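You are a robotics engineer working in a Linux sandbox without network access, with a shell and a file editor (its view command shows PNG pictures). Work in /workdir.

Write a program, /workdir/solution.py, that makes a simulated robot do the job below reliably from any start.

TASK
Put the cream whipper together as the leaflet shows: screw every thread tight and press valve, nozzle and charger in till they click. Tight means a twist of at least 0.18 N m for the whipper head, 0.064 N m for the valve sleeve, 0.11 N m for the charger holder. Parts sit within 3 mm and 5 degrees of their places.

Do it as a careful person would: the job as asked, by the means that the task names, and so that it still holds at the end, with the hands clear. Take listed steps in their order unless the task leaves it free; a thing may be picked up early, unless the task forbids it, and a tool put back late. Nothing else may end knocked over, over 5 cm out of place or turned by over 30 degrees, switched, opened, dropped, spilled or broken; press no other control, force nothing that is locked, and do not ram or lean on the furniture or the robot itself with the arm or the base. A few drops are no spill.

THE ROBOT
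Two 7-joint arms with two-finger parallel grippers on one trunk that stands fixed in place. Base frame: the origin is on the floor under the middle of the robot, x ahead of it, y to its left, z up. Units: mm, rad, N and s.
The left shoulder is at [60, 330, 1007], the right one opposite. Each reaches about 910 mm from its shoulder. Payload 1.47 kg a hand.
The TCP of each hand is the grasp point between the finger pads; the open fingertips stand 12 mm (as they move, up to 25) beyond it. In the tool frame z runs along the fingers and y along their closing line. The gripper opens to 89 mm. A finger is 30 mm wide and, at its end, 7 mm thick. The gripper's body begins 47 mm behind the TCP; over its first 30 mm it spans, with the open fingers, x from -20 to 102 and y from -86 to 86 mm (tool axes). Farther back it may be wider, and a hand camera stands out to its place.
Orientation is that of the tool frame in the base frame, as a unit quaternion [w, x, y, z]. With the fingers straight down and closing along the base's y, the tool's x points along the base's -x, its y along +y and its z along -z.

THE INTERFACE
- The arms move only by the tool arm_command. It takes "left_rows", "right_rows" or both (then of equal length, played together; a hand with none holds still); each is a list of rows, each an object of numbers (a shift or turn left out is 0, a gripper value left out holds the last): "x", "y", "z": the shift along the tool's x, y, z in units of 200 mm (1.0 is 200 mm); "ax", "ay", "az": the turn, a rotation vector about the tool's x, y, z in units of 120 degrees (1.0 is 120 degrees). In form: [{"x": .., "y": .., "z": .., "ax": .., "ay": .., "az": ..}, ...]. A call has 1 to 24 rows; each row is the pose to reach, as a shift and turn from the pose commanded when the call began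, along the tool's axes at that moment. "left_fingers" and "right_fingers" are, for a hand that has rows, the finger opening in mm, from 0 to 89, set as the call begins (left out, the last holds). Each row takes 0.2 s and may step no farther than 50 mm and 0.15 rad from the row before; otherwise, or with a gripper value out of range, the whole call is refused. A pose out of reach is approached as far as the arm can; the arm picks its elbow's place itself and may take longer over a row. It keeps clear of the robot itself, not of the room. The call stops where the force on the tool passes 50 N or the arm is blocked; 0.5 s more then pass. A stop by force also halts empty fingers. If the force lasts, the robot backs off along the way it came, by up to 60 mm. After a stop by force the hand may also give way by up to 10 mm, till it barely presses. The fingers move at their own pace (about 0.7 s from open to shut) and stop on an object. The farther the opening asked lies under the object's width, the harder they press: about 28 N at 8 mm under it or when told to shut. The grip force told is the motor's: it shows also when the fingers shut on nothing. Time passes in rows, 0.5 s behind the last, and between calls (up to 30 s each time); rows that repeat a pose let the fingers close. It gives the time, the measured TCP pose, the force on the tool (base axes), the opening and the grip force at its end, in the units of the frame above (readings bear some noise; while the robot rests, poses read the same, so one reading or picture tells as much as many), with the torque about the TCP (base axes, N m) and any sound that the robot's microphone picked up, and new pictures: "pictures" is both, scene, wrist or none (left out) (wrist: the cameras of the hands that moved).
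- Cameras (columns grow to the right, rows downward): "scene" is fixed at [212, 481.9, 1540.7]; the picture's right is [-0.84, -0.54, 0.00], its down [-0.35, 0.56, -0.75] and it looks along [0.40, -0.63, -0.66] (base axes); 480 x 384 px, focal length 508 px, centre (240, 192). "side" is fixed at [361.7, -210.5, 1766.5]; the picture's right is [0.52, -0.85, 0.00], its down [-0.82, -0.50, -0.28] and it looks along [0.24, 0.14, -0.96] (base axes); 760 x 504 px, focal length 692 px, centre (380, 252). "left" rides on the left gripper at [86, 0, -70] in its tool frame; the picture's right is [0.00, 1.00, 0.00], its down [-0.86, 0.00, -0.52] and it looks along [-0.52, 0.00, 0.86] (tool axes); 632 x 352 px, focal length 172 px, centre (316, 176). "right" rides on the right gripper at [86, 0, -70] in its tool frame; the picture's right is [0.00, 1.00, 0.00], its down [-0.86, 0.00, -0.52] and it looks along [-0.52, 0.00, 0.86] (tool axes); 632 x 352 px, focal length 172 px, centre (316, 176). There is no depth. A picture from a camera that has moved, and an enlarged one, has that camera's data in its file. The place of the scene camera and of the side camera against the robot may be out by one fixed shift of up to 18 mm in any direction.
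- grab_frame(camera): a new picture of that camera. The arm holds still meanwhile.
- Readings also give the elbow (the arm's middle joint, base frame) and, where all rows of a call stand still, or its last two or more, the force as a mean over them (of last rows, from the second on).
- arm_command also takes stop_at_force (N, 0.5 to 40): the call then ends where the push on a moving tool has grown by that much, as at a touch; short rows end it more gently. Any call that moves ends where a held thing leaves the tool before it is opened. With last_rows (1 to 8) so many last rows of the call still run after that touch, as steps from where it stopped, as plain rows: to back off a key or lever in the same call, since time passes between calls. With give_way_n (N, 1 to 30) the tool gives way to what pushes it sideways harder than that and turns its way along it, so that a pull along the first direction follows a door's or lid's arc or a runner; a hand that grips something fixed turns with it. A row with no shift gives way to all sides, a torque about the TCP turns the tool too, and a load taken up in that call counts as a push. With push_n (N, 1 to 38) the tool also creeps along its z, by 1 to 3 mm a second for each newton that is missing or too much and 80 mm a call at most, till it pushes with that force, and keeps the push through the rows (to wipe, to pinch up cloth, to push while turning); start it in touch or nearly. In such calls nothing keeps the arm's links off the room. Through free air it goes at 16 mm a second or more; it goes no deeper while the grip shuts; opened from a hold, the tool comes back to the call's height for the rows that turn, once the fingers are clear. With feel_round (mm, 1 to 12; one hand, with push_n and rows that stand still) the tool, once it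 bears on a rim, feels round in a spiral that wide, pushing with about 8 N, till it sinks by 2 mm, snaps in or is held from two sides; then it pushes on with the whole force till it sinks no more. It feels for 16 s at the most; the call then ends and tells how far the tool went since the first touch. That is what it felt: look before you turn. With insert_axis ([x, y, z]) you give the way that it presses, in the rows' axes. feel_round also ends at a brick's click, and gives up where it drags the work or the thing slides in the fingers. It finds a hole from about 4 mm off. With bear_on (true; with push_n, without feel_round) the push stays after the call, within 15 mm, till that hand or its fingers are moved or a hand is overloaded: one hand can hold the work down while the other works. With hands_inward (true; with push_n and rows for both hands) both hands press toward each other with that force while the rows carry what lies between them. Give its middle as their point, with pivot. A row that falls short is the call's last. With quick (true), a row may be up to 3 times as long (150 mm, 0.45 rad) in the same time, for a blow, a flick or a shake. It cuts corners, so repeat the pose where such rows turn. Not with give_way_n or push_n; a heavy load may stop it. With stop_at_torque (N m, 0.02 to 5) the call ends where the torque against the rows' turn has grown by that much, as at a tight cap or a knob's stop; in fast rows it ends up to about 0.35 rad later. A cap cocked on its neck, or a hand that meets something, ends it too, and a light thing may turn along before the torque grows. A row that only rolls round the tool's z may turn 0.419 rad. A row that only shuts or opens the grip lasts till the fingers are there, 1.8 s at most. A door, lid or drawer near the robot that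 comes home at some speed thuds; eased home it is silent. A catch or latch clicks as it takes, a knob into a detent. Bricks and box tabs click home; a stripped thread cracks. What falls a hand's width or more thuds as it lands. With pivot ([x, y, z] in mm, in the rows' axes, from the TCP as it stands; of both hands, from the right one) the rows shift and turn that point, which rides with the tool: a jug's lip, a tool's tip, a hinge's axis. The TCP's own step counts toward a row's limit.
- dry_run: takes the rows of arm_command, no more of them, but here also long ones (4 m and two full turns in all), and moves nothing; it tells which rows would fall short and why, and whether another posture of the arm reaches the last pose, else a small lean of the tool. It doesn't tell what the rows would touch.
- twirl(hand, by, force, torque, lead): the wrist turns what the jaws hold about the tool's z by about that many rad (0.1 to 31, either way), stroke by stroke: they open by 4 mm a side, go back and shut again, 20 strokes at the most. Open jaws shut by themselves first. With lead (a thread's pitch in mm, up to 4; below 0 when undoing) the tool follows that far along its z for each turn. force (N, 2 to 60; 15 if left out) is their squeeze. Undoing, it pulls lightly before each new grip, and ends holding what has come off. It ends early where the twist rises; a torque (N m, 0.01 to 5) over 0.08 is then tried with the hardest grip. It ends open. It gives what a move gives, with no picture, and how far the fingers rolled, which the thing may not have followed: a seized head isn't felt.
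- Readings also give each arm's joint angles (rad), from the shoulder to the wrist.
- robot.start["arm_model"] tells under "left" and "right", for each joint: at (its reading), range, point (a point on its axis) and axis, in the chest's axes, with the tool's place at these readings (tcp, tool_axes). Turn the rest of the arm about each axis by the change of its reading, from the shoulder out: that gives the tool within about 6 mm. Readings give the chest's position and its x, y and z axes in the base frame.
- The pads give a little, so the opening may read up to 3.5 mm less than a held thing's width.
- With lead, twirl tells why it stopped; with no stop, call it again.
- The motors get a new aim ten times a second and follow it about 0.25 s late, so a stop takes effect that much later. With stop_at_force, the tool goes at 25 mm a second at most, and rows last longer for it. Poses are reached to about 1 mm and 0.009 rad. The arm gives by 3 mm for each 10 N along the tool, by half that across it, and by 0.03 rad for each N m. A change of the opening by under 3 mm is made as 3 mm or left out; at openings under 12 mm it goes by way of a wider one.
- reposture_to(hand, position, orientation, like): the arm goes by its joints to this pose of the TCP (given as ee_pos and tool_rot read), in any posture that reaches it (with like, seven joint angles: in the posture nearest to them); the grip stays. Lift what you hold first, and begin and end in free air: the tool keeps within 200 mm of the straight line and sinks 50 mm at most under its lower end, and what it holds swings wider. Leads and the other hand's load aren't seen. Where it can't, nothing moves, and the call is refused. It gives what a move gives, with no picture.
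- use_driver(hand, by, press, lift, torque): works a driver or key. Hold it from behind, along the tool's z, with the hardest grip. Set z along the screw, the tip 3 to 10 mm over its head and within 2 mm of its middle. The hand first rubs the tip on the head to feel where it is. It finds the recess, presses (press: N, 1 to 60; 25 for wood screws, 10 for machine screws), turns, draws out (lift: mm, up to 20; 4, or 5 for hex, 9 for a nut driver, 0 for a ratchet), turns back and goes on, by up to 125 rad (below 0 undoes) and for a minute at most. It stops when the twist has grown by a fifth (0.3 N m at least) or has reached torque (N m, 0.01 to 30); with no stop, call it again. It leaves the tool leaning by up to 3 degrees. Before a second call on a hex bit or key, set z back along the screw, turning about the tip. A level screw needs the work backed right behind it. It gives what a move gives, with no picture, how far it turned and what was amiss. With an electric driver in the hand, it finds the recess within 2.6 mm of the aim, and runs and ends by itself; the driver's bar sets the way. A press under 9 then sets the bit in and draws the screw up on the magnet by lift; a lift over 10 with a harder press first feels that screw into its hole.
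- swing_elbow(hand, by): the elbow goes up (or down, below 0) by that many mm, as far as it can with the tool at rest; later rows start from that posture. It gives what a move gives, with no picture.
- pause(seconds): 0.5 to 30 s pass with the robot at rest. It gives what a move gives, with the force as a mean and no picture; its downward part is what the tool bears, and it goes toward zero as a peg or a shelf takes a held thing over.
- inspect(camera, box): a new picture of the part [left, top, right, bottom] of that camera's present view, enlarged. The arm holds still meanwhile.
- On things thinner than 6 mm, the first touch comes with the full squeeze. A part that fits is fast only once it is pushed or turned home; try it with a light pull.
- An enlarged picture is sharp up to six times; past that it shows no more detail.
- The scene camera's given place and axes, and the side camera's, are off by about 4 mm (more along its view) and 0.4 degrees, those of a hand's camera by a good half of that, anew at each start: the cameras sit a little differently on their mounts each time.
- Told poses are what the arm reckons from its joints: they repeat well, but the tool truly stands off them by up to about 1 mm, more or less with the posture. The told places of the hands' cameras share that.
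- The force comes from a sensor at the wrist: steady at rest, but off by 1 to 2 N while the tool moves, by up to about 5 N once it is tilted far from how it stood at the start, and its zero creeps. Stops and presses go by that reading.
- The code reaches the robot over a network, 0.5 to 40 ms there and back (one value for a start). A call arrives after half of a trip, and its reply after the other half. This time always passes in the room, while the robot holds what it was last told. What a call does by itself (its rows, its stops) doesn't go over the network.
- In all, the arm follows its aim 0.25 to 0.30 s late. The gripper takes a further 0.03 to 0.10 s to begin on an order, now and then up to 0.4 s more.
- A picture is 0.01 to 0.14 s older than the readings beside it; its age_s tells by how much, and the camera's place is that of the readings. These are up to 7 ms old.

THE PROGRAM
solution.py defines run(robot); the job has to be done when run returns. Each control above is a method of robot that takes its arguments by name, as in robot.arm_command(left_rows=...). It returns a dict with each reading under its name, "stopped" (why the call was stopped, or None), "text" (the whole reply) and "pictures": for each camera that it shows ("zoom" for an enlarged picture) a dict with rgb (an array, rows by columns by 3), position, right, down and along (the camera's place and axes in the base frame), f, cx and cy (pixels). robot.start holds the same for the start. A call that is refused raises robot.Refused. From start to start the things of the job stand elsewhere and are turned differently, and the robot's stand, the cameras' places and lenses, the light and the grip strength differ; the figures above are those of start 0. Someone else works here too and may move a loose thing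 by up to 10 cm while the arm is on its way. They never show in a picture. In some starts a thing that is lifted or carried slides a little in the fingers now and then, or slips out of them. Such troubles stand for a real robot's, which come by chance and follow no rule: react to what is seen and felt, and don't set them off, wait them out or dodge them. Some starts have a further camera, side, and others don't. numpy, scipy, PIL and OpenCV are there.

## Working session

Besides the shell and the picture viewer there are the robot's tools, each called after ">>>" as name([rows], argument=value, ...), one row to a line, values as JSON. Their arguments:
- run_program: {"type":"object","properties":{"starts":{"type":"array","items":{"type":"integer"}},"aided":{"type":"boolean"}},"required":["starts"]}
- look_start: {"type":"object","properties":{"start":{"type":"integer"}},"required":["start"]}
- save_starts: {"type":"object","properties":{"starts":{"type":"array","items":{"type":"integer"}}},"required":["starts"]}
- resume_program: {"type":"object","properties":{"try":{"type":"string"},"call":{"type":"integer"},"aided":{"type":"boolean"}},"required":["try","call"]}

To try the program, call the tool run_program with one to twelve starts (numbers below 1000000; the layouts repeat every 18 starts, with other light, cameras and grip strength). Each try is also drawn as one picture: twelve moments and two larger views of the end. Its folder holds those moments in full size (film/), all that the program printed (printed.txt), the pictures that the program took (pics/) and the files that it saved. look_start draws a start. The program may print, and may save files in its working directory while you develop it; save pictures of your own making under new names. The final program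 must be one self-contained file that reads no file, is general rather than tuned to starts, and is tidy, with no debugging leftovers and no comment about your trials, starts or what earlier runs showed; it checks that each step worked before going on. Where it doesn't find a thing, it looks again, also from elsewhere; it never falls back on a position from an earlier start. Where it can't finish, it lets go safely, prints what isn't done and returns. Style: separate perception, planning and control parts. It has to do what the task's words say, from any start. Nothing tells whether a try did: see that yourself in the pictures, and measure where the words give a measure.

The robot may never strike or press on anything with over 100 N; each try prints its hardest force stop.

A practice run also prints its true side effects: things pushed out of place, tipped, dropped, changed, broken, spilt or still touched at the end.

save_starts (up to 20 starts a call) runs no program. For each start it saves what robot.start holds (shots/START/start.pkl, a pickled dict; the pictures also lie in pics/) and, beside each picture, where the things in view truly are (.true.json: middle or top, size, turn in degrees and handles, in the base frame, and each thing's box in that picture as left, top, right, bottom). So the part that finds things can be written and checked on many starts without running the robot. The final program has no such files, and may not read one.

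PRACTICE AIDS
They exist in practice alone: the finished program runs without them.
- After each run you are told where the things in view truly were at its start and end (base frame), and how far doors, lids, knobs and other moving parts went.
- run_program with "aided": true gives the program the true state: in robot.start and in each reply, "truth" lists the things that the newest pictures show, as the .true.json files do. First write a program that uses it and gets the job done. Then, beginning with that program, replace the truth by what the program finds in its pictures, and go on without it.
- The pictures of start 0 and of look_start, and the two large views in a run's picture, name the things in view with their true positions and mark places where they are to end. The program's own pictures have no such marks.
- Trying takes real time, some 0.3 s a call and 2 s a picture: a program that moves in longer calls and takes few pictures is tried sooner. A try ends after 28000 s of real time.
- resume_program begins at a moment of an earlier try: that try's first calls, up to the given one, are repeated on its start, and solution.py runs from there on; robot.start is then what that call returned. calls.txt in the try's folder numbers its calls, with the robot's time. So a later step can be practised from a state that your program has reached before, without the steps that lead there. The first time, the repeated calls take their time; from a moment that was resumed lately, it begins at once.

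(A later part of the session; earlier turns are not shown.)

```bash
cd /workdir && ls && wc -l src/*.py
```

```text
__pycache__
base0.py
build.py
c0.py
c1.py
c2.py
c3.py
c4.py
c5.py
c6.py
c7.py
cal.pkl
collect1.py
dev.py
dry.py
e1.py
e2.py
e3.py
e4.py
e5.py
e6.py
ed.py
fin.py
final.py
g.py
hd.py
hd2.py
ih.py
ih2.py
ih3.py
ih4.py
k0.py
k1.py
k2.py
k3.py
lg.py
mounts.pkl
p0.py
p1.py
pics
rc.py
ref.pkl
resume_solution.py
runs
s1.py
s2.py
s3.py
s4.py
shim.py
shim_solution.py
shots
solution.py
src
src_ctx8
start0
sv.py
t0.py
t1.py
t10.py
t11.py
t5.py
t6.py
t7.py
t8.py
t9.py
t_seal.py
t_seal2.py
t_site.py
tr.sh
view
xp.py
xs.py
    94 src/a_geometry.py
   233 src/b_shapes.py
   193 src/c_fit.py
   257 src/d_find.py
   154 src/e_kinematics.py
   360 src/f_plan.py
   168 src/g_arm.py
   322 src/h_cell.py
   238 src/i_handle.py
   322 src/j_job.py
  2341 total
```

```bash
cd /workdir && cat src/j_job.py
```

```text
from i_handle import *
# ---8<---
# ============================================================================ control: fitting

# tight is the twist asked for, step the turn between two measurings of it, tips the fingertips' height on the part,
# lift what frees them between strokes.
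Thread = namedtuple('Thread', 'pitch tight step tips lift')
THREADS = {HEAD: Thread(3.0, 0.18, 0.035, 8.0, 12.0), SLEEVE: Thread(1.5, 0.064, 0.06, 16.0, 0.0),
           HOLDER: Thread(2.0, 0.11, 0.06, 66.5, 0.0)}
THREAD_TURNS = 3.0
PINCH_HEIGHTS = {VALVE: 13.0, NOZZLE: 3.0}


def put_on(cell):
    """Set the right hand's load on its seat, and press it in if it is one that clicks."""
    arm, part = cell.right, cell.right.load.part
    for _ in range(3):
        cell.travel(arm, lookout(part, plan_fitting(cell)))
        view = arm.look(cell.seat(part).p, 200.0)
        sight_whipper(cell, [view], [(part, arm.pose * arm.load.held)], yaw_slack=0.002)
        sight_load(arm)
        tool = plan_fitting(cell)
        above = tool.shifted((SEATS[part].entry + 7.0) * UP)
        arm.go(above, 12.0)
        if lower(cell, tool):
            let_go(cell, arm, arm.load.width + 12.0)
            cell.note(part, Pose(cell.seat(part).p + slack_of(part) * UP, cell.poses[part].R))
            return
        arm.go(Pose(np.r_[arm.aim.p[:2], above.p[2] + 9.0], arm.aim.R), 5.0)
    raise Setback(f'the {part.name} did not go onto its seat')


def plan_fitting(cell):
    tool = cell.planner(cell.right).fitting_pose(cell.right.load, cell.poses[BOTTLE])
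    if tool is None:
        raise Setback(f'the {cell.right.load.part.name} cannot be fitted as it is held')
    return tool


def slack_of(part):
    """How far above its seat a part rests before it is screwed down."""
    return THREAD_TURNS * THREADS[part].pitch if part in THREADS else 0.0


def lower(cell, tool):
    """Bring the load down by feel, toward the tool's pose for its seat; tells whether it went in."""
    arm, part = cell.right, cell.right.load.part
    entry, heard = SEATS[part].entry, len(arm.sounds)

    def height():
        return arm.pose.p[2] - tool.p[2]

    def push(force, **options):
        arm.follow([arm.aim], push_n=force, insert_axis=(-UP @ arm.aim.R).tolist(), **options)

    arm.touch(tool.shifted((slack_of(part) - 2.0) * UP), 3.0, 1.5)
    if part is SEAL:
        return height() < entry + 1.5
    if part in THREADS:
        if height() > slack_of(part) + 2.5:
            push(6.0, feel_round=3.0)
            arm.touch(Pose(np.r_[arm.aim.p[:2], tool.p[2] + slack_of(part) - 2.0], arm.aim.R), 3.0, 1.5)
        return height() < slack_of(part) + 4.5
    if not note_snap(cell, part, heard):
        push(13.0, feel_round=3.0)
    return note_snap(cell, part, heard) or height() < entry - 4.0


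def note_snap(cell, part, since):
    """Whether a part is fast, which it is once it has been heard to click."""
    if 'snap' in cell.right.sounds[since:]:
        cell.fast.add(part)
    return part in cell.fast


def straddling(cell, direction, tolerance, wish):
    """The right hand's bearing with the fingers to both sides of a direction and the wrist wound back about as wished."""
    radial = azimuth(cell.poses[BOTTLE].p - cell.right.kinematics.shoulder)
    bearings = radial + np.linspace(-2.6, 2.6, 105)
    return min(bearings[np.abs(np.sin(bearings - direction)) <= tolerance], key=lambda b: abs(b - radial - wish))


def free_opening(part):
    """The opening at which the fingers can go round a part on the whipper."""
    return 89.0 if part is HEAD else 2 * part.radius + 12.0


def hover(cell, part, bearing, opening=None):
    """Bring the right hand, pointing down, over a part that stands on its seat."""
    cell.right.spread(free_opening(part) if opening is None else opening)
    cell.travel(cell.right, Pose(cell.poses[part](part.length * UP) + 52.0 * UP, tool_axes(bearing)))


def press(cell, part):
    """Push a part that stands on its seat home from above, with the fingertips."""
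    arm, pose, opening = cell.right, cell.poses[part], 30.0 if part is SEAL else 0.0
    hover(cell, part, straddling(cell, azimuth(pose.z) + np.pi / 2, 0.1 if part is SEAL else 1.0, 0.0), opening)
    home, heard = Pose(cell.seat(part).p + (part.length + finger_tip(opening)) * UP, arm.aim.R), len(arm.sounds)
    arm.touch(Pose(np.r_[arm.aim.p[:2], home.p[2] - 2.0], home.R), 3.0, 2.0)
    inward = (home.p - arm.aim.p) * [1, 1, 0] * (part is SEAL)
    arm.follow([arm.aim.shifted(share * inward) for share in ramp(np.arange(12), 3, 9)], push_n=6.0 if part is SEAL else 18.0)
    note_snap(cell, part, heard)
    arm.go(arm.aim.shifted(30.0 * UP), 10.0)


def rolled(tool, angle, pitch=0.0):
    return tool * Pose([0, 0, pitch * angle / (2 * np.pi)], rot_z(angle))


def roll(cell, angle, step):
    arm = cell.right
    angles = np.linspace(0.0, angle, int(abs(angle) / step) + 2)[1:]
    arm.expect_free(arm.play([rolled(arm.aim, so_far) for so_far in angles]))


@contextlib.contextmanager
def holding(cell, part, tips, bearing, lift):
    """Grip a part on the whipper from above, with the fingertips at some height over its seat; then let go and rise."""
    arm, width = cell.right, 2 * GRIP_ZONES[part].radius
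    roll(cell, cell.planner(arm).stance(arm.aim, arm.joints)[6] - bearing, 0.4)
    if arm.touch(Pose(cell.seat(part).p + (tips + finger_tip(width)) * UP, tool_axes(bearing)), 5.0, 4.0) > 2.0:
        raise Setback(f'the fingers met something on their way round the {part.name}')
    try:
        arm.grip(width - 10.0)
        if abs(arm.opening - width) > 3.5:
            raise Setback(f'the fingers did not close on the {part.name}')
        yield
    finally:
        arm.grip(free_opening(part))
    arm.go(arm.aim.shifted(lift * UP))


def screw(cell, part):
    """Turn a part down its thread from above, stroke by stroke, until it is tight."""
    arm, thread, pose = cell.right, THREADS[part], cell.poses[part]
    slack, turned = np.clip(pose.p[2] - cell.seat(part).p[2], 0.0, slack_of(part)), 0.0

    def wound_back():
        return straddling(cell, azimuth(pose.R[:, 1]) - turned, 0.5 if part is HEAD else 1.0, 2.6)

    hover(cell, part, wound_back())
    zero = arm.twist()
    while turned < 2 * np.pi * (THREAD_TURNS + 1.5):
        height = max(slack - thread.pitch * turned / (2 * np.pi), 0.75 * thread.pitch)
        with holding(cell, part, height + thread.tips, wound_back(), thread.lift):
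            start = arm.joints[6]
            seated = run_down(arm, thread)
            tight = seated and part is not HOLDER and tighten(arm, thread, zero)
            turned += max(arm.joints[6] - start, 0.3)
        if seated and part is HOLDER:
            # The nozzle leaves room for a deep grip only while the fingers stand to both sides of it.
            with holding(cell, part, 52.0, straddling(cell, azimuth(cell.seat(part).R[:, 0]) + 0.3, 0.05, 0.5), 17.0):
                tight = tighten(arm, thread, zero)
        cell.note(part, Pose(pose.p - min(slack, thread.pitch * turned / (2 * np.pi)) * UP, rot_z(-turned) @ pose.R))
        if tight:
            cell.fast.add(part)
            arm.go(arm.aim.shifted(35.0 * UP))
            return
    raise Setback(f'the {part.name} did not come tight')


def run_down(arm, thread):
    """Turn as far as the wrist goes; tells whether the twist rose on the way."""
    angles = np.arange(0.2, min(2.1 - arm.joints[6], 4.85), 0.2)
    reply = arm.follow([rolled(arm.aim, angle, thread.pitch) for angle in angles],
                       stop_at_torque=float(np.clip(0.8 * thread.tight, 0.08, 0.12)))
    if reply['stopped'] and 'torque' not in reply['stopped']:
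        arm.expect_free(reply)
    return bool(reply['stopped'])


def tighten(arm, thread, zero):
    """Turn on in small steps, measuring the twist; tells whether it is well over what is asked."""
    twists = [0.0]
    while len(twists) < 0.7 / thread.step and max(twists) < 1.4 * thread.tight + 0.04:
        arm.follow([rolled(arm.aim, thread.step)])
        twists.append(arm.twist() - zero)
    return max(twists) > 1.15 * thread.tight + 0.02


def swivel(cell, angle):
    """Turn the whole whipper clockwise by its head, in the loosened left hand."""
    pose = cell.poses[HEAD]
    bearing = straddling(cell, azimuth(pose.R[:, 1]), 0.2, angle / 2)
    hover(cell, HEAD, bearing)
    with holding(cell, HEAD, THREADS[HEAD].tips + 2.0, bearing, 45.0):
        try:
            cell.left.grip(70.0)
            roll(cell, angle, 0.1)
        finally:
            cell.left.grip(45.0)
    cell.note(HEAD, Pose(pose.p, rot_z(-angle) @ pose.R))


def square(cell, part):
    """Set a leaning part upright by pinching it from above, and push it home in that grip."""
    arm, pose = cell.right, cell.poses[part]
    bearing, heard = straddling(cell, azimuth(pose.z) + np.pi / 2, 0.1, 0.0), len(arm.sounds)
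    rise = 0.0 if part in cell.fast else np.clip(pose.p[2] - cell.seat(part).p[2], 0.0, SEATS[part].entry)
    hover(cell, part, bearing)
    with holding(cell, part, rise + PINCH_HEIGHTS[part], bearing, 55.0):
        arm.follow([arm.aim] * 12, push_n=3.0 if part in cell.fast else 14.0)
    note_snap(cell, part, heard)


# ============================================================================ the job

def is_home(cell, part):
    rise = (cell.poses[part](part.middle) - cell.seat(part)(part.middle))[2]
    return rise < 2.0 if part is SEAL else rise < 3.0 and part in cell.fast


def fit_next(cell):
    """One step toward having the leaflet's next part fitted, while the left hand steadies the bottle."""
    part, arm = cell.loose()[0], cell.right
    views = examine(cell, part, arm)
    if np.linalg.norm(cell.poses[part].p - cell.seat(part).p) < 30.0:
        sight_whipper(cell, views, [(part, cell.poses[part])])
    if is_on_whipper(cell, part) and (is_home(cell, part) or cell.attempts[part] < 5):
        fasten(cell, part)
        return
    plan, stuck = next_relay(cell, [part], [arm])
    if plan:
        relay(cell, plan)
    elif stuck:
        cell.unsteady()
    else:
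        pick(cell, arm, part, fitting_grasp(cell, part), views)
        put_on(cell)


def fasten(cell, part):
    """One step toward having a part, just seen on its seat, fast and straight."""
    cell.attempts[part] += 1
    pose, home = cell.poses[part], is_home(cell, part)
    askew, lean = wrap(azimuth(pose.R[:, 0]) - WHIPPER_YAW), np.degrees(angle_between(pose.z, UP))
    leaning = part in PINCH_HEIGHTS and lean > 5.0 if not home else part is NOZZLE and lean > 3.2
    if leaning and cell.attempts[part] < 4:
        square(cell, part)
    elif not home:
        (screw if part in THREADS else press)(cell, part)
    elif part is HEAD and abs(askew) > np.radians(28.0) and cell.attempts[part] < 5:
        swivel(cell, askew)
    else:
        cell.fitted.append(part)
        yaw = azimuth(cell.poses[part if part is HEAD else BOTTLE].R[:, 0])
        cell.note(BOTTLE, Pose(cell.poses[BOTTLE].p, rot_z(yaw)))
        print(f'The {part.name} is fitted.')


def get_clear(cell, arm):
    """Draw a hand away from whatever it is close to."""
    planner = cell.planner(arm)
    if planner.gap([arm.aim], arm.opening, arm.load)[0] < 9.0:
        ways = [[arm.aim.shifted(share * 50.0 * unit(way)) for share in (0.1, 0.3, 0.6, 1.0)]
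                for way in (-arm.aim.z, UP, UP - arm.aim.z)]
        arm.go(max(ways, key=lambda way: np.minimum(planner.gap(way, arm.opening, arm.load), 9.0).sum())[-1], 8.0)


def recover(cell):
    """After a setback: end with empty hands in free air, and a guess at where a lost part has gone."""
    for arm in ([cell.right] if cell.steadying else [cell.right, cell.left]) if cell.room else []:
        if arm.load and not arm.has_hold():
            part, pose = arm.load.part, arm.pose * arm.load.held
            arm.load = None
            cell.note(part, pose.shifted((TABLE - pose(part.skin)[:, 2].min()) * UP))
            if part is not BOTTLE and np.linalg.norm((pose.p - cell.seat(part).p)[:2]) < 12.0:
                cell.note(part, Pose(cell.seat(part).p + slack_of(part) * UP, pose.R))
            cell.examined.discard(part)
        get_clear(cell, arm)
        if not arm.load and abs(arm.joints[2]) > 1.0:
            arm.move(Pose(np.r_[arm.aim.p[:2], 1120.0], arm.aim.R))
            arm.reposture(PARKS[arm.side])
        if arm.load:
            put_away(cell, arm)


def search(cell):
    """Look for what is missing; the part whose turn it is may have stayed on its seat."""
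    part = cell.loose()[0]
    if cell.site and BOTTLE in cell.poses and part not in cell.poses:
        cell.note(part, cell.seat(part).shifted(slack_of(part) * UP))
        with contextlib.suppress(Setback):
            examine(cell, part)
            return
    survey(cell)


def advance(cell):
    if len(cell.poses) < len(PARTS):
        search(cell)
    elif cell.steadying:
        fit_next(cell)
    else:
        lay_out(cell)


def finish(cell):
    """Leave the work with the hands empty and clear."""
    for step in (lambda: recover(cell), cell.unsteady, lambda: cell.park(cell.right), lambda: cell.park(cell.left)):
        try:
            step()
        except Setback as reason:
            print(f'While drawing back: {reason}.')


def run(robot):
    cell, shaken = Cell(robot), False
    for _ in range(150):
        if not cell.loose() or cell.setbacks > 20:
            break
        try:
            if shaken:
                recover(cell)
            shaken = False
            advance(cell)
        except Setback as reason:
            print(f'Setback: {reason}.')
            cell.setbacks, shaken = cell.setbacks + 1, True
    finish(cell)
    undone = ', '.join(part.name for part in cell.loose())
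    print(f'Not fitted: {undone}.' if undone else 'The whipper is together.')
```

```bash
cd /workdir && cat src/h_cell.py
```

```text
from g_arm import *
# ---8<---
# ============================================================================ control: the two arms and what they know

PARKS = {'left': Pose([330.0, 330.0, 1120.0], tool_axes(0.0, 0.2)),
         'right': Pose([330.0, -400.0, 1120.0], tool_axes(0.0, 0.2))}
LOOKOUTS = {'left': [Pose([440.0, 130.0, 1155.0], tool_axes(0.0, 0.45)), Pose([480.0, 30.0, 1130.0], tool_axes(0.0, 0.7))],
            'right': [Pose([x, y, z], tool_axes(bearing, lean)) for x, y, z, bearing, lean in
                      ((455, -180, 1155, 0.0, 0.55), (455, 120, 1155, 0.0, 0.55),
                       (580, -400, 1155, 0.6, 0.4), (500, -560, 1155, 0.0, 0.45), (580, -30, 1130, 0.0, 0.15))]}
RIGHTMOST = -760.0


class Cell:
    """The two arms and what is known of the table before them."""

    def __init__(self, robot):
        readings = dict(robot.start)
        self.left, self.right = Arm(robot, 'left', readings), Arm(robot, 'right', readings)
        self.room = self.board = self.site = None
        self.poses = {}
        self.fitted = [BOTTLE]
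        self.steadying, self.setbacks = False, 0
        self.calibrated, self.examined, self.fast = set(), set(), set()
        self.failed_grasps = {part: [] for part in PARTS}
        self.used_places = {part: [] for part in PARTS}
        self.empty_places = {part: [] for part in PARTS}
        self.attempts = dict.fromkeys(PARTS, 0)

    def other(self, arm):
        return self.left if arm is self.right else self.right

    def note(self, part, pose):
        """Record where a part is; what is fitted to the bottle goes with it."""
        self.poses[part] = pose
        if part is BOTTLE:
            self.poses.update({member: pose * SEATS[member].place for member in self.fitted})

    def forget(self, part):
        """Give up a part's place as mistaken, so that the next search looks elsewhere first."""
        self.empty_places[part].append(self.poses.pop(part)(part.middle))
        self.examined.discard(part)

    def seat(self, part):
        return self.poses[BOTTLE] * SEATS[part].place

    def is_on_seat(self, part, pose):
        """Whether a part in some pose stands on its seat, fast or not."""
        held = self.seat(part).inverse() * pose
        off_centre, upright = (10.0, 0.8) if part is SEAL else (5.5, 0.94)
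        return np.hypot(*held.p[:2]) < off_centre and held.z[2] > upright and -7.0 < held.p[2] < max(SEATS[part].entry - 2.0, 9.0)

    def loose(self):
        return [part for part in PARTS if part not in self.fitted]

    def may_lie(self, part, points):
        """Which points are on the table and not where a close look has just missed a part."""
        apart = [np.linalg.norm((points - place)[..., :2], axis=-1) > 30.0 for place in self.empty_places[part]]
        return np.all([self.room.may_hold(points)] + apart, axis=0)

    def ground_gap(self, part, pose):
        """How far a part in some pose would be from resting on the table or the board."""
        return float(clearance(pose(part.skin), 0.0, [(self.room.table, Pose([0, 0, 0])), (BOARD, self.board)]))

    def things(self, *without):
        return [(part, pose) for part, pose in self.poses.items() if part not in without]

    def obstacles(self, *without):
        return [(BOARD, self.board)] + self.things(*without)

    def planner(self, arm, *without):
        """A planner among the known things and the other arm, which is taken as parked unless it steadies the bottle."""
        other = self.other(arm)
        park = PARKS[other.side]
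        body = other.body() if self.steadying else arm_body(other.kinematics, other.kinematics.inverse(park), park, 89.0)
        return Planner(arm.kinematics, self.room, self.obstacles(*without) + body)

    def travel(self, arm, goal):
        """Take a hand to a pose by a free way, with the other arm out of it."""
        if not self.steadying and goal is not PARKS[arm.side]:
            self.park(self.other(arm))
        arm.missed_goals.append(goal)
        legs = self.planner(arm).route(arm.aim, arm.joints, goal, arm.opening, arm.load)
        if legs is None:
            raise Setback('there is no free way for the hand')
        poses, step = [], 45.0 if not arm.load else 8.0 if arm.load.part is BOTTLE else 25.0
        for leg in legs:
            poses += Planner.leg(*leg, step)
            poses.append(poses[-1])
        arm.expect_free(arm.play(poses[:-1]))
        if np.linalg.norm(arm.pose.p - goal.p) > 6.0 or np.linalg.norm(turn_vector(arm.pose.R.T @ goal.R)) > 0.08:
            raise Setback('the hand fell short of its goal')
        arm.missed_goals.pop()
        if not arm.load:
            self.straighten(arm)

    def straighten(self, arm):
        """Rows let the posture drift: bring the elbow back over the arm, if the hand has room to sway meanwhile."""
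        if abs(arm.joints[2]) > 0.8:
            arm.call('swing_elbow', hand=arm.side, by=300.0)
        joints = arm.kinematics.inverse(arm.aim)
        if joints is not None and np.abs(joints - arm.joints).max() > 0.3:
            sway = [arm.kinematics.forward(arm.joints + share * (joints - arm.joints)) for share in (0.25, 0.5, 0.75)]
            if self.planner(arm).gap(sway, arm.opening).min() > 14.0:
                with contextlib.suppress(Setback):
                    arm.reposture(arm.aim)

    def park(self, arm):
        park = PARKS[arm.side]
        if np.linalg.norm(arm.aim.p - park.p) > 10.0:
            if self.room:
                self.travel(arm, park)
            arm.reposture(park)

    def unsteady(self):
        """Take the left hand off the bottle and park it, once the right hand is out of its way."""
        if self.steadying:
            with contextlib.suppress(Setback):
                self.park(self.right)
            self.left.grip(85.0)
            for pose in hold_path(self.site.hold)[-2::-1]:
                if pose.p[2] > self.left.aim.p[2]:
                    self.left.go(pose)
            self.left.reposture(PARKS['left'])
            self.steadying = False


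# ============================================================================ control: looking

def calibrate(cell, arm):
    for pose in LOOKOUTS[arm.side]:
        if arm not in cell.calibrated:
            look_out(cell, arm, pose)
            if arm.calibrate():
                cell.calibrated.add(arm)
    if arm not in cell.calibrated:
        raise Setback(f'the {arm.side} camera does not show its fingers')


def look_out(cell, arm, pose):
    if cell.room:
        cell.travel(arm, pose)
    else:
        cell.park(cell.other(arm))
    arm.reposture(pose)


def survey(cell):
    """Look over the whole table, from more and more sides, until every part is found."""
    cell.unsteady()
    calibrate(cell, cell.right)
    views, missing = [], [part for part in (BOTTLE, HEAD, SEAL, HOLDER, CHARGER, SLEEVE, NOZZLE, VALVE) if part not in cell.poses]
    for pose in LOOKOUTS['right']:
        look_out(cell, cell.right, pose)
        views.append(cell.right.panorama())
        if len(views) < 2:
            continue
        if cell.room is None:
            cell.room, cell.board = find_room(views)
        corners = np.array([[cell.room.front - 40.0, RIGHTMOST], [cell.room.front + 340.0, cell.room.left + 50.0]])
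        for part in missing:
            if part not in cell.poses:
                found = locate(part, views, corners.mean(axis=0), np.ptp(corners, axis=0) / 2,
                               functools.partial(cell.may_lie, part), cell.things())
                if found and found[0].support > (FAINT if pose is LOOKOUTS['right'][-1] else SURE):
                    cell.note(part, found[0].pose)
        if len(cell.poses) == len(PARTS):
            return
    cell.empty_places = {part: [] for part in PARTS}
    raise Setback('not found: ' + ', '.join(part.name for part in PARTS if part not in cell.poses))


def find_room(views):
    front, left = find_table(views)
    scale, leaflet = find_back_row(views, front, left)
    board = find_board(views, np.array([front + 140.0, left - 330.0]), np.array([80.0, 260.0]))
    return Room(front, left, scale, leaflet), board


def viewpoints(cell, arm, part, distances):
    """Poses that show a part from two sides, other ones after a setback, and a lying holder from one end too."""
    planner, pose = cell.planner(arm), cell.poses[part]

    def from_side(aside):
        return planner.viewpoint(pose(part.middle), part.span, 0.6 * aside, distances, arm.missed_goals)

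    outward = unit((pose(part.middle) - arm.kinematics.shoulder) * [1, 1, 0])
    across = rot_z(0.5 * np.sin(2.4 * cell.setbacks)) @ np.cross(UP, outward)
    tools = [from_side(side * across) for side in (-1, 1)]
    if part is HOLDER and abs(pose.z @ outward) > 0.6 and all(tools):
        tools.append(from_side(-np.sign(pose.z @ outward) * pose.z))
    return sorted(filter(None, tools), key=lambda tool: np.linalg.norm(tool.p - arm.aim.p))


def best_eye(cell, part):
    """The arm whose camera gets the better view of a part."""
    for distances in ((200.0, 245.0, 300.0), (370.0, 450.0)):
        for arm in [cell.right] if cell.steadying else [cell.right, cell.left]:
            if len(viewpoints(cell, arm, part, distances)) >= 2:
                return arm
    return cell.right


def blockers_of(cell, part):
    """The things that may hide a part."""
    middle = cell.poses[part](part.middle)
    near = [(other, pose) for other, pose in cell.things(part)
            if np.linalg.norm(pose(other.middle) - middle) < other.span + part.span + 0.6 * other.length]
    if SCALE.distance(cell.room.scale.local(middle)) < part.span + 10.0:
        near.append((SCALE, cell.room.scale))
    return near + (cell.left.body()[:1] if cell.steadying else [])


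def examine(cell, part, arm=None):
    """Look at a part closely from two sides, and farther afield if it isn't there; gives the close views."""
    arm = arm or best_eye(cell, part)
    calibrate(cell, arm)
    wide = False
    for _ in range(4):
        before, views = cell.poses[part](part.middle), []
        for pose in viewpoints(cell, arm, part, (300.0, 370.0, 450.0) if wide else (200.0, 245.0, 300.0, 370.0, 450.0)):
            cell.travel(arm, pose)
            views.append(arm.look(before, 560.0 if wide else max(250.0, 3.2 * part.length)))
        sighting = recognise(cell, part, views, 140.0 if wide else 60.0) if views else None
        if sighting:
            cell.note(part, sighting.pose)
            if not wide and np.linalg.norm(sighting.pose(part.middle) - before) < 35.0:
                refit_surroundings(cell, part, views)
                cell.examined.add(part)
                return views
        elif wide:
            break
        wide = sighting is None
    cell.forget(part)
    raise Setback(f'the {part.name} is not where it was')


def recognise(cell, part, views, reach):
    """The best sighting of a part near where it was, or None."""
    pose, blockers = cell.poses[part], blockers_of(cell, part)

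    def around(floor):
        return locate(part, views, pose(part.middle), np.array([reach, reach]), cell.room.may_hold, cell.things(part), floor)

    if part in SLENDER and BOTTLE in cell.poses and pose.p[2] > TABLE + BOTTLE.length:
        found = refine(part, [pose, cell.seat(part)], views, blockers)
        if found[0].support < PLAUSIBLE or not cell.is_on_seat(part, found[0].pose):
            found += around(TABLE) + around(cell.seat(HEAD).p[2] + HEAD.length + 4.0)
    else:
        found = refine(part, variants(part, pose), views, blockers)
        if found[0].support < SURE or on_end(part, found[0].pose) or part not in cell.examined:
            found += around(TABLE)
    best = max(found, key=lambda sighting: sighting.support)
    if part is SEAL:
        # From above it looks alike either way up; the height of its flange tells.
        flipped = refine(part, [best.pose * Pose([0, 0, 17.0], rot_y(np.pi))], views, blockers)[0]
        best = min(best, flipped, key=lambda sighting: abs(cell.ground_gap(part, sighting.pose)) - sighting.pose.z[2])
    elif 1.5 < abs(cell.ground_gap(part, best.pose)) < 12.0:
        # One view may have taken the part's shadow for the part: try the ground along each line of sight.
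        sights = [best.pose(part.middle) - view.camera.p for view in views]
        starts = [best.pose.shifted(-cell.ground_gap(part, best.pose) / sight[2] * sight) for sight in sights]
        best = max(best, refine(part, starts, views, blockers)[0], key=lambda sighting: sighting.support)
    return Sighting(seated(cell, part, best.pose, views, blockers), best.support) if best.support > PLAUSIBLE else None


def seated(cell, part, pose, views, blockers):
    """A sighted pose, corrected by the knowledge that the part rests on the table or the board."""
    for _ in range(2):
        if abs(cell.ground_gap(part, pose)) > 3.0:
            break
        pose = levelled(part, pose)
        pose = pose.shifted(-cell.ground_gap(part, pose) * UP)
        pose = fit(part, pose, views, (2.0, 1.5), spread((3.0, 3.0, 0.01), (1e-3, 1e-3, 0.1)), blockers)
    return pose


def confirm(cell, arm, part, views):
    """A last look at a part from where the hand is, which adds to earlier views unless the part has moved."""
    pose, blockers = cell.poses[part], blockers_of(cell, part)
    view = arm.look(pose(part.middle), max(160.0, 2.8 * part.length))
    slack = spread(3.0, 1e-4 if part is BOTTLE and not overturned(part, pose) else 0.1)
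    pose = fit(part, pose, views + [view], (3.0, 2.0, 1.0), slack, blockers)
    if support(part, pose, [view], blockers) < 0.22:
        raise Setback(f'the {part.name} has moved')
    cell.note(part, seated(cell, part, pose, views + [view], blockers))


def refit_surroundings(cell, part, views):
    """Bring the board, the scale and a part's neighbours up to date from close views of it."""
    middle = cell.poses[part](part.middle)
    if BOARD.distance(cell.board.local(middle)) < 60.0:
        cell.board = fit_level(BOARD, cell.board, views, (4.0, 2.0, 1.5), cell.things())
    if SCALE.distance(cell.room.scale.local(middle)) < 60.0:
        cell.room.scale = fit_level(SCALE, cell.room.scale, views, (4.0, 2.0, 1.5), cell.things())
    for other, pose in cell.things(part, *cell.fitted):
        if other.distance(pose.local(middle)) < part.span + 25.0:
            blockers = blockers_of(cell, other)
            sighting = refine(other, [pose], views, blockers)[0]
            if sighting.support > SURE:
                cell.note(other, seated(cell, other, sighting.pose, views, blockers))


def sight_whipper(cell, views, blockers=(), yaw_slack=0.15):
    """Bring the whipper's place and turn up to date; gives how well the views bear it out."""
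    members = [(part, SEATS[part].place) for part in cell.fitted]
    body, blockers = Assembly(members), list(blockers) + (cell.left.body()[:1] if cell.steadying else [])
    slack = spread((4.0, 4.0, 0.05), (1e-3, 1e-3, yaw_slack if HEAD in cell.fitted else 1e-4))
    pose = fit(body, cell.poses[BOTTLE], views, (5.0, 3.0, 1.5), slack, blockers)
    quality = support(body, pose, views, blockers)
    if quality > 0.2:
        cell.note(BOTTLE, pose)
    return quality


def sight_load(arm):
    """See how the load sits in the fingers now."""
    part, held = arm.load.part, arm.load.held
    view = arm.look(arm.pose(held(part.middle)), max(110.0, 2.6 * part.length))
    sighting = find_in_hand(part, held, view)
    if sighting.support < 0.2:
        raise Setback(f'the {part.name} does not show in the hand')
    arm.load = arm.load._replace(held=sighting.pose)
```

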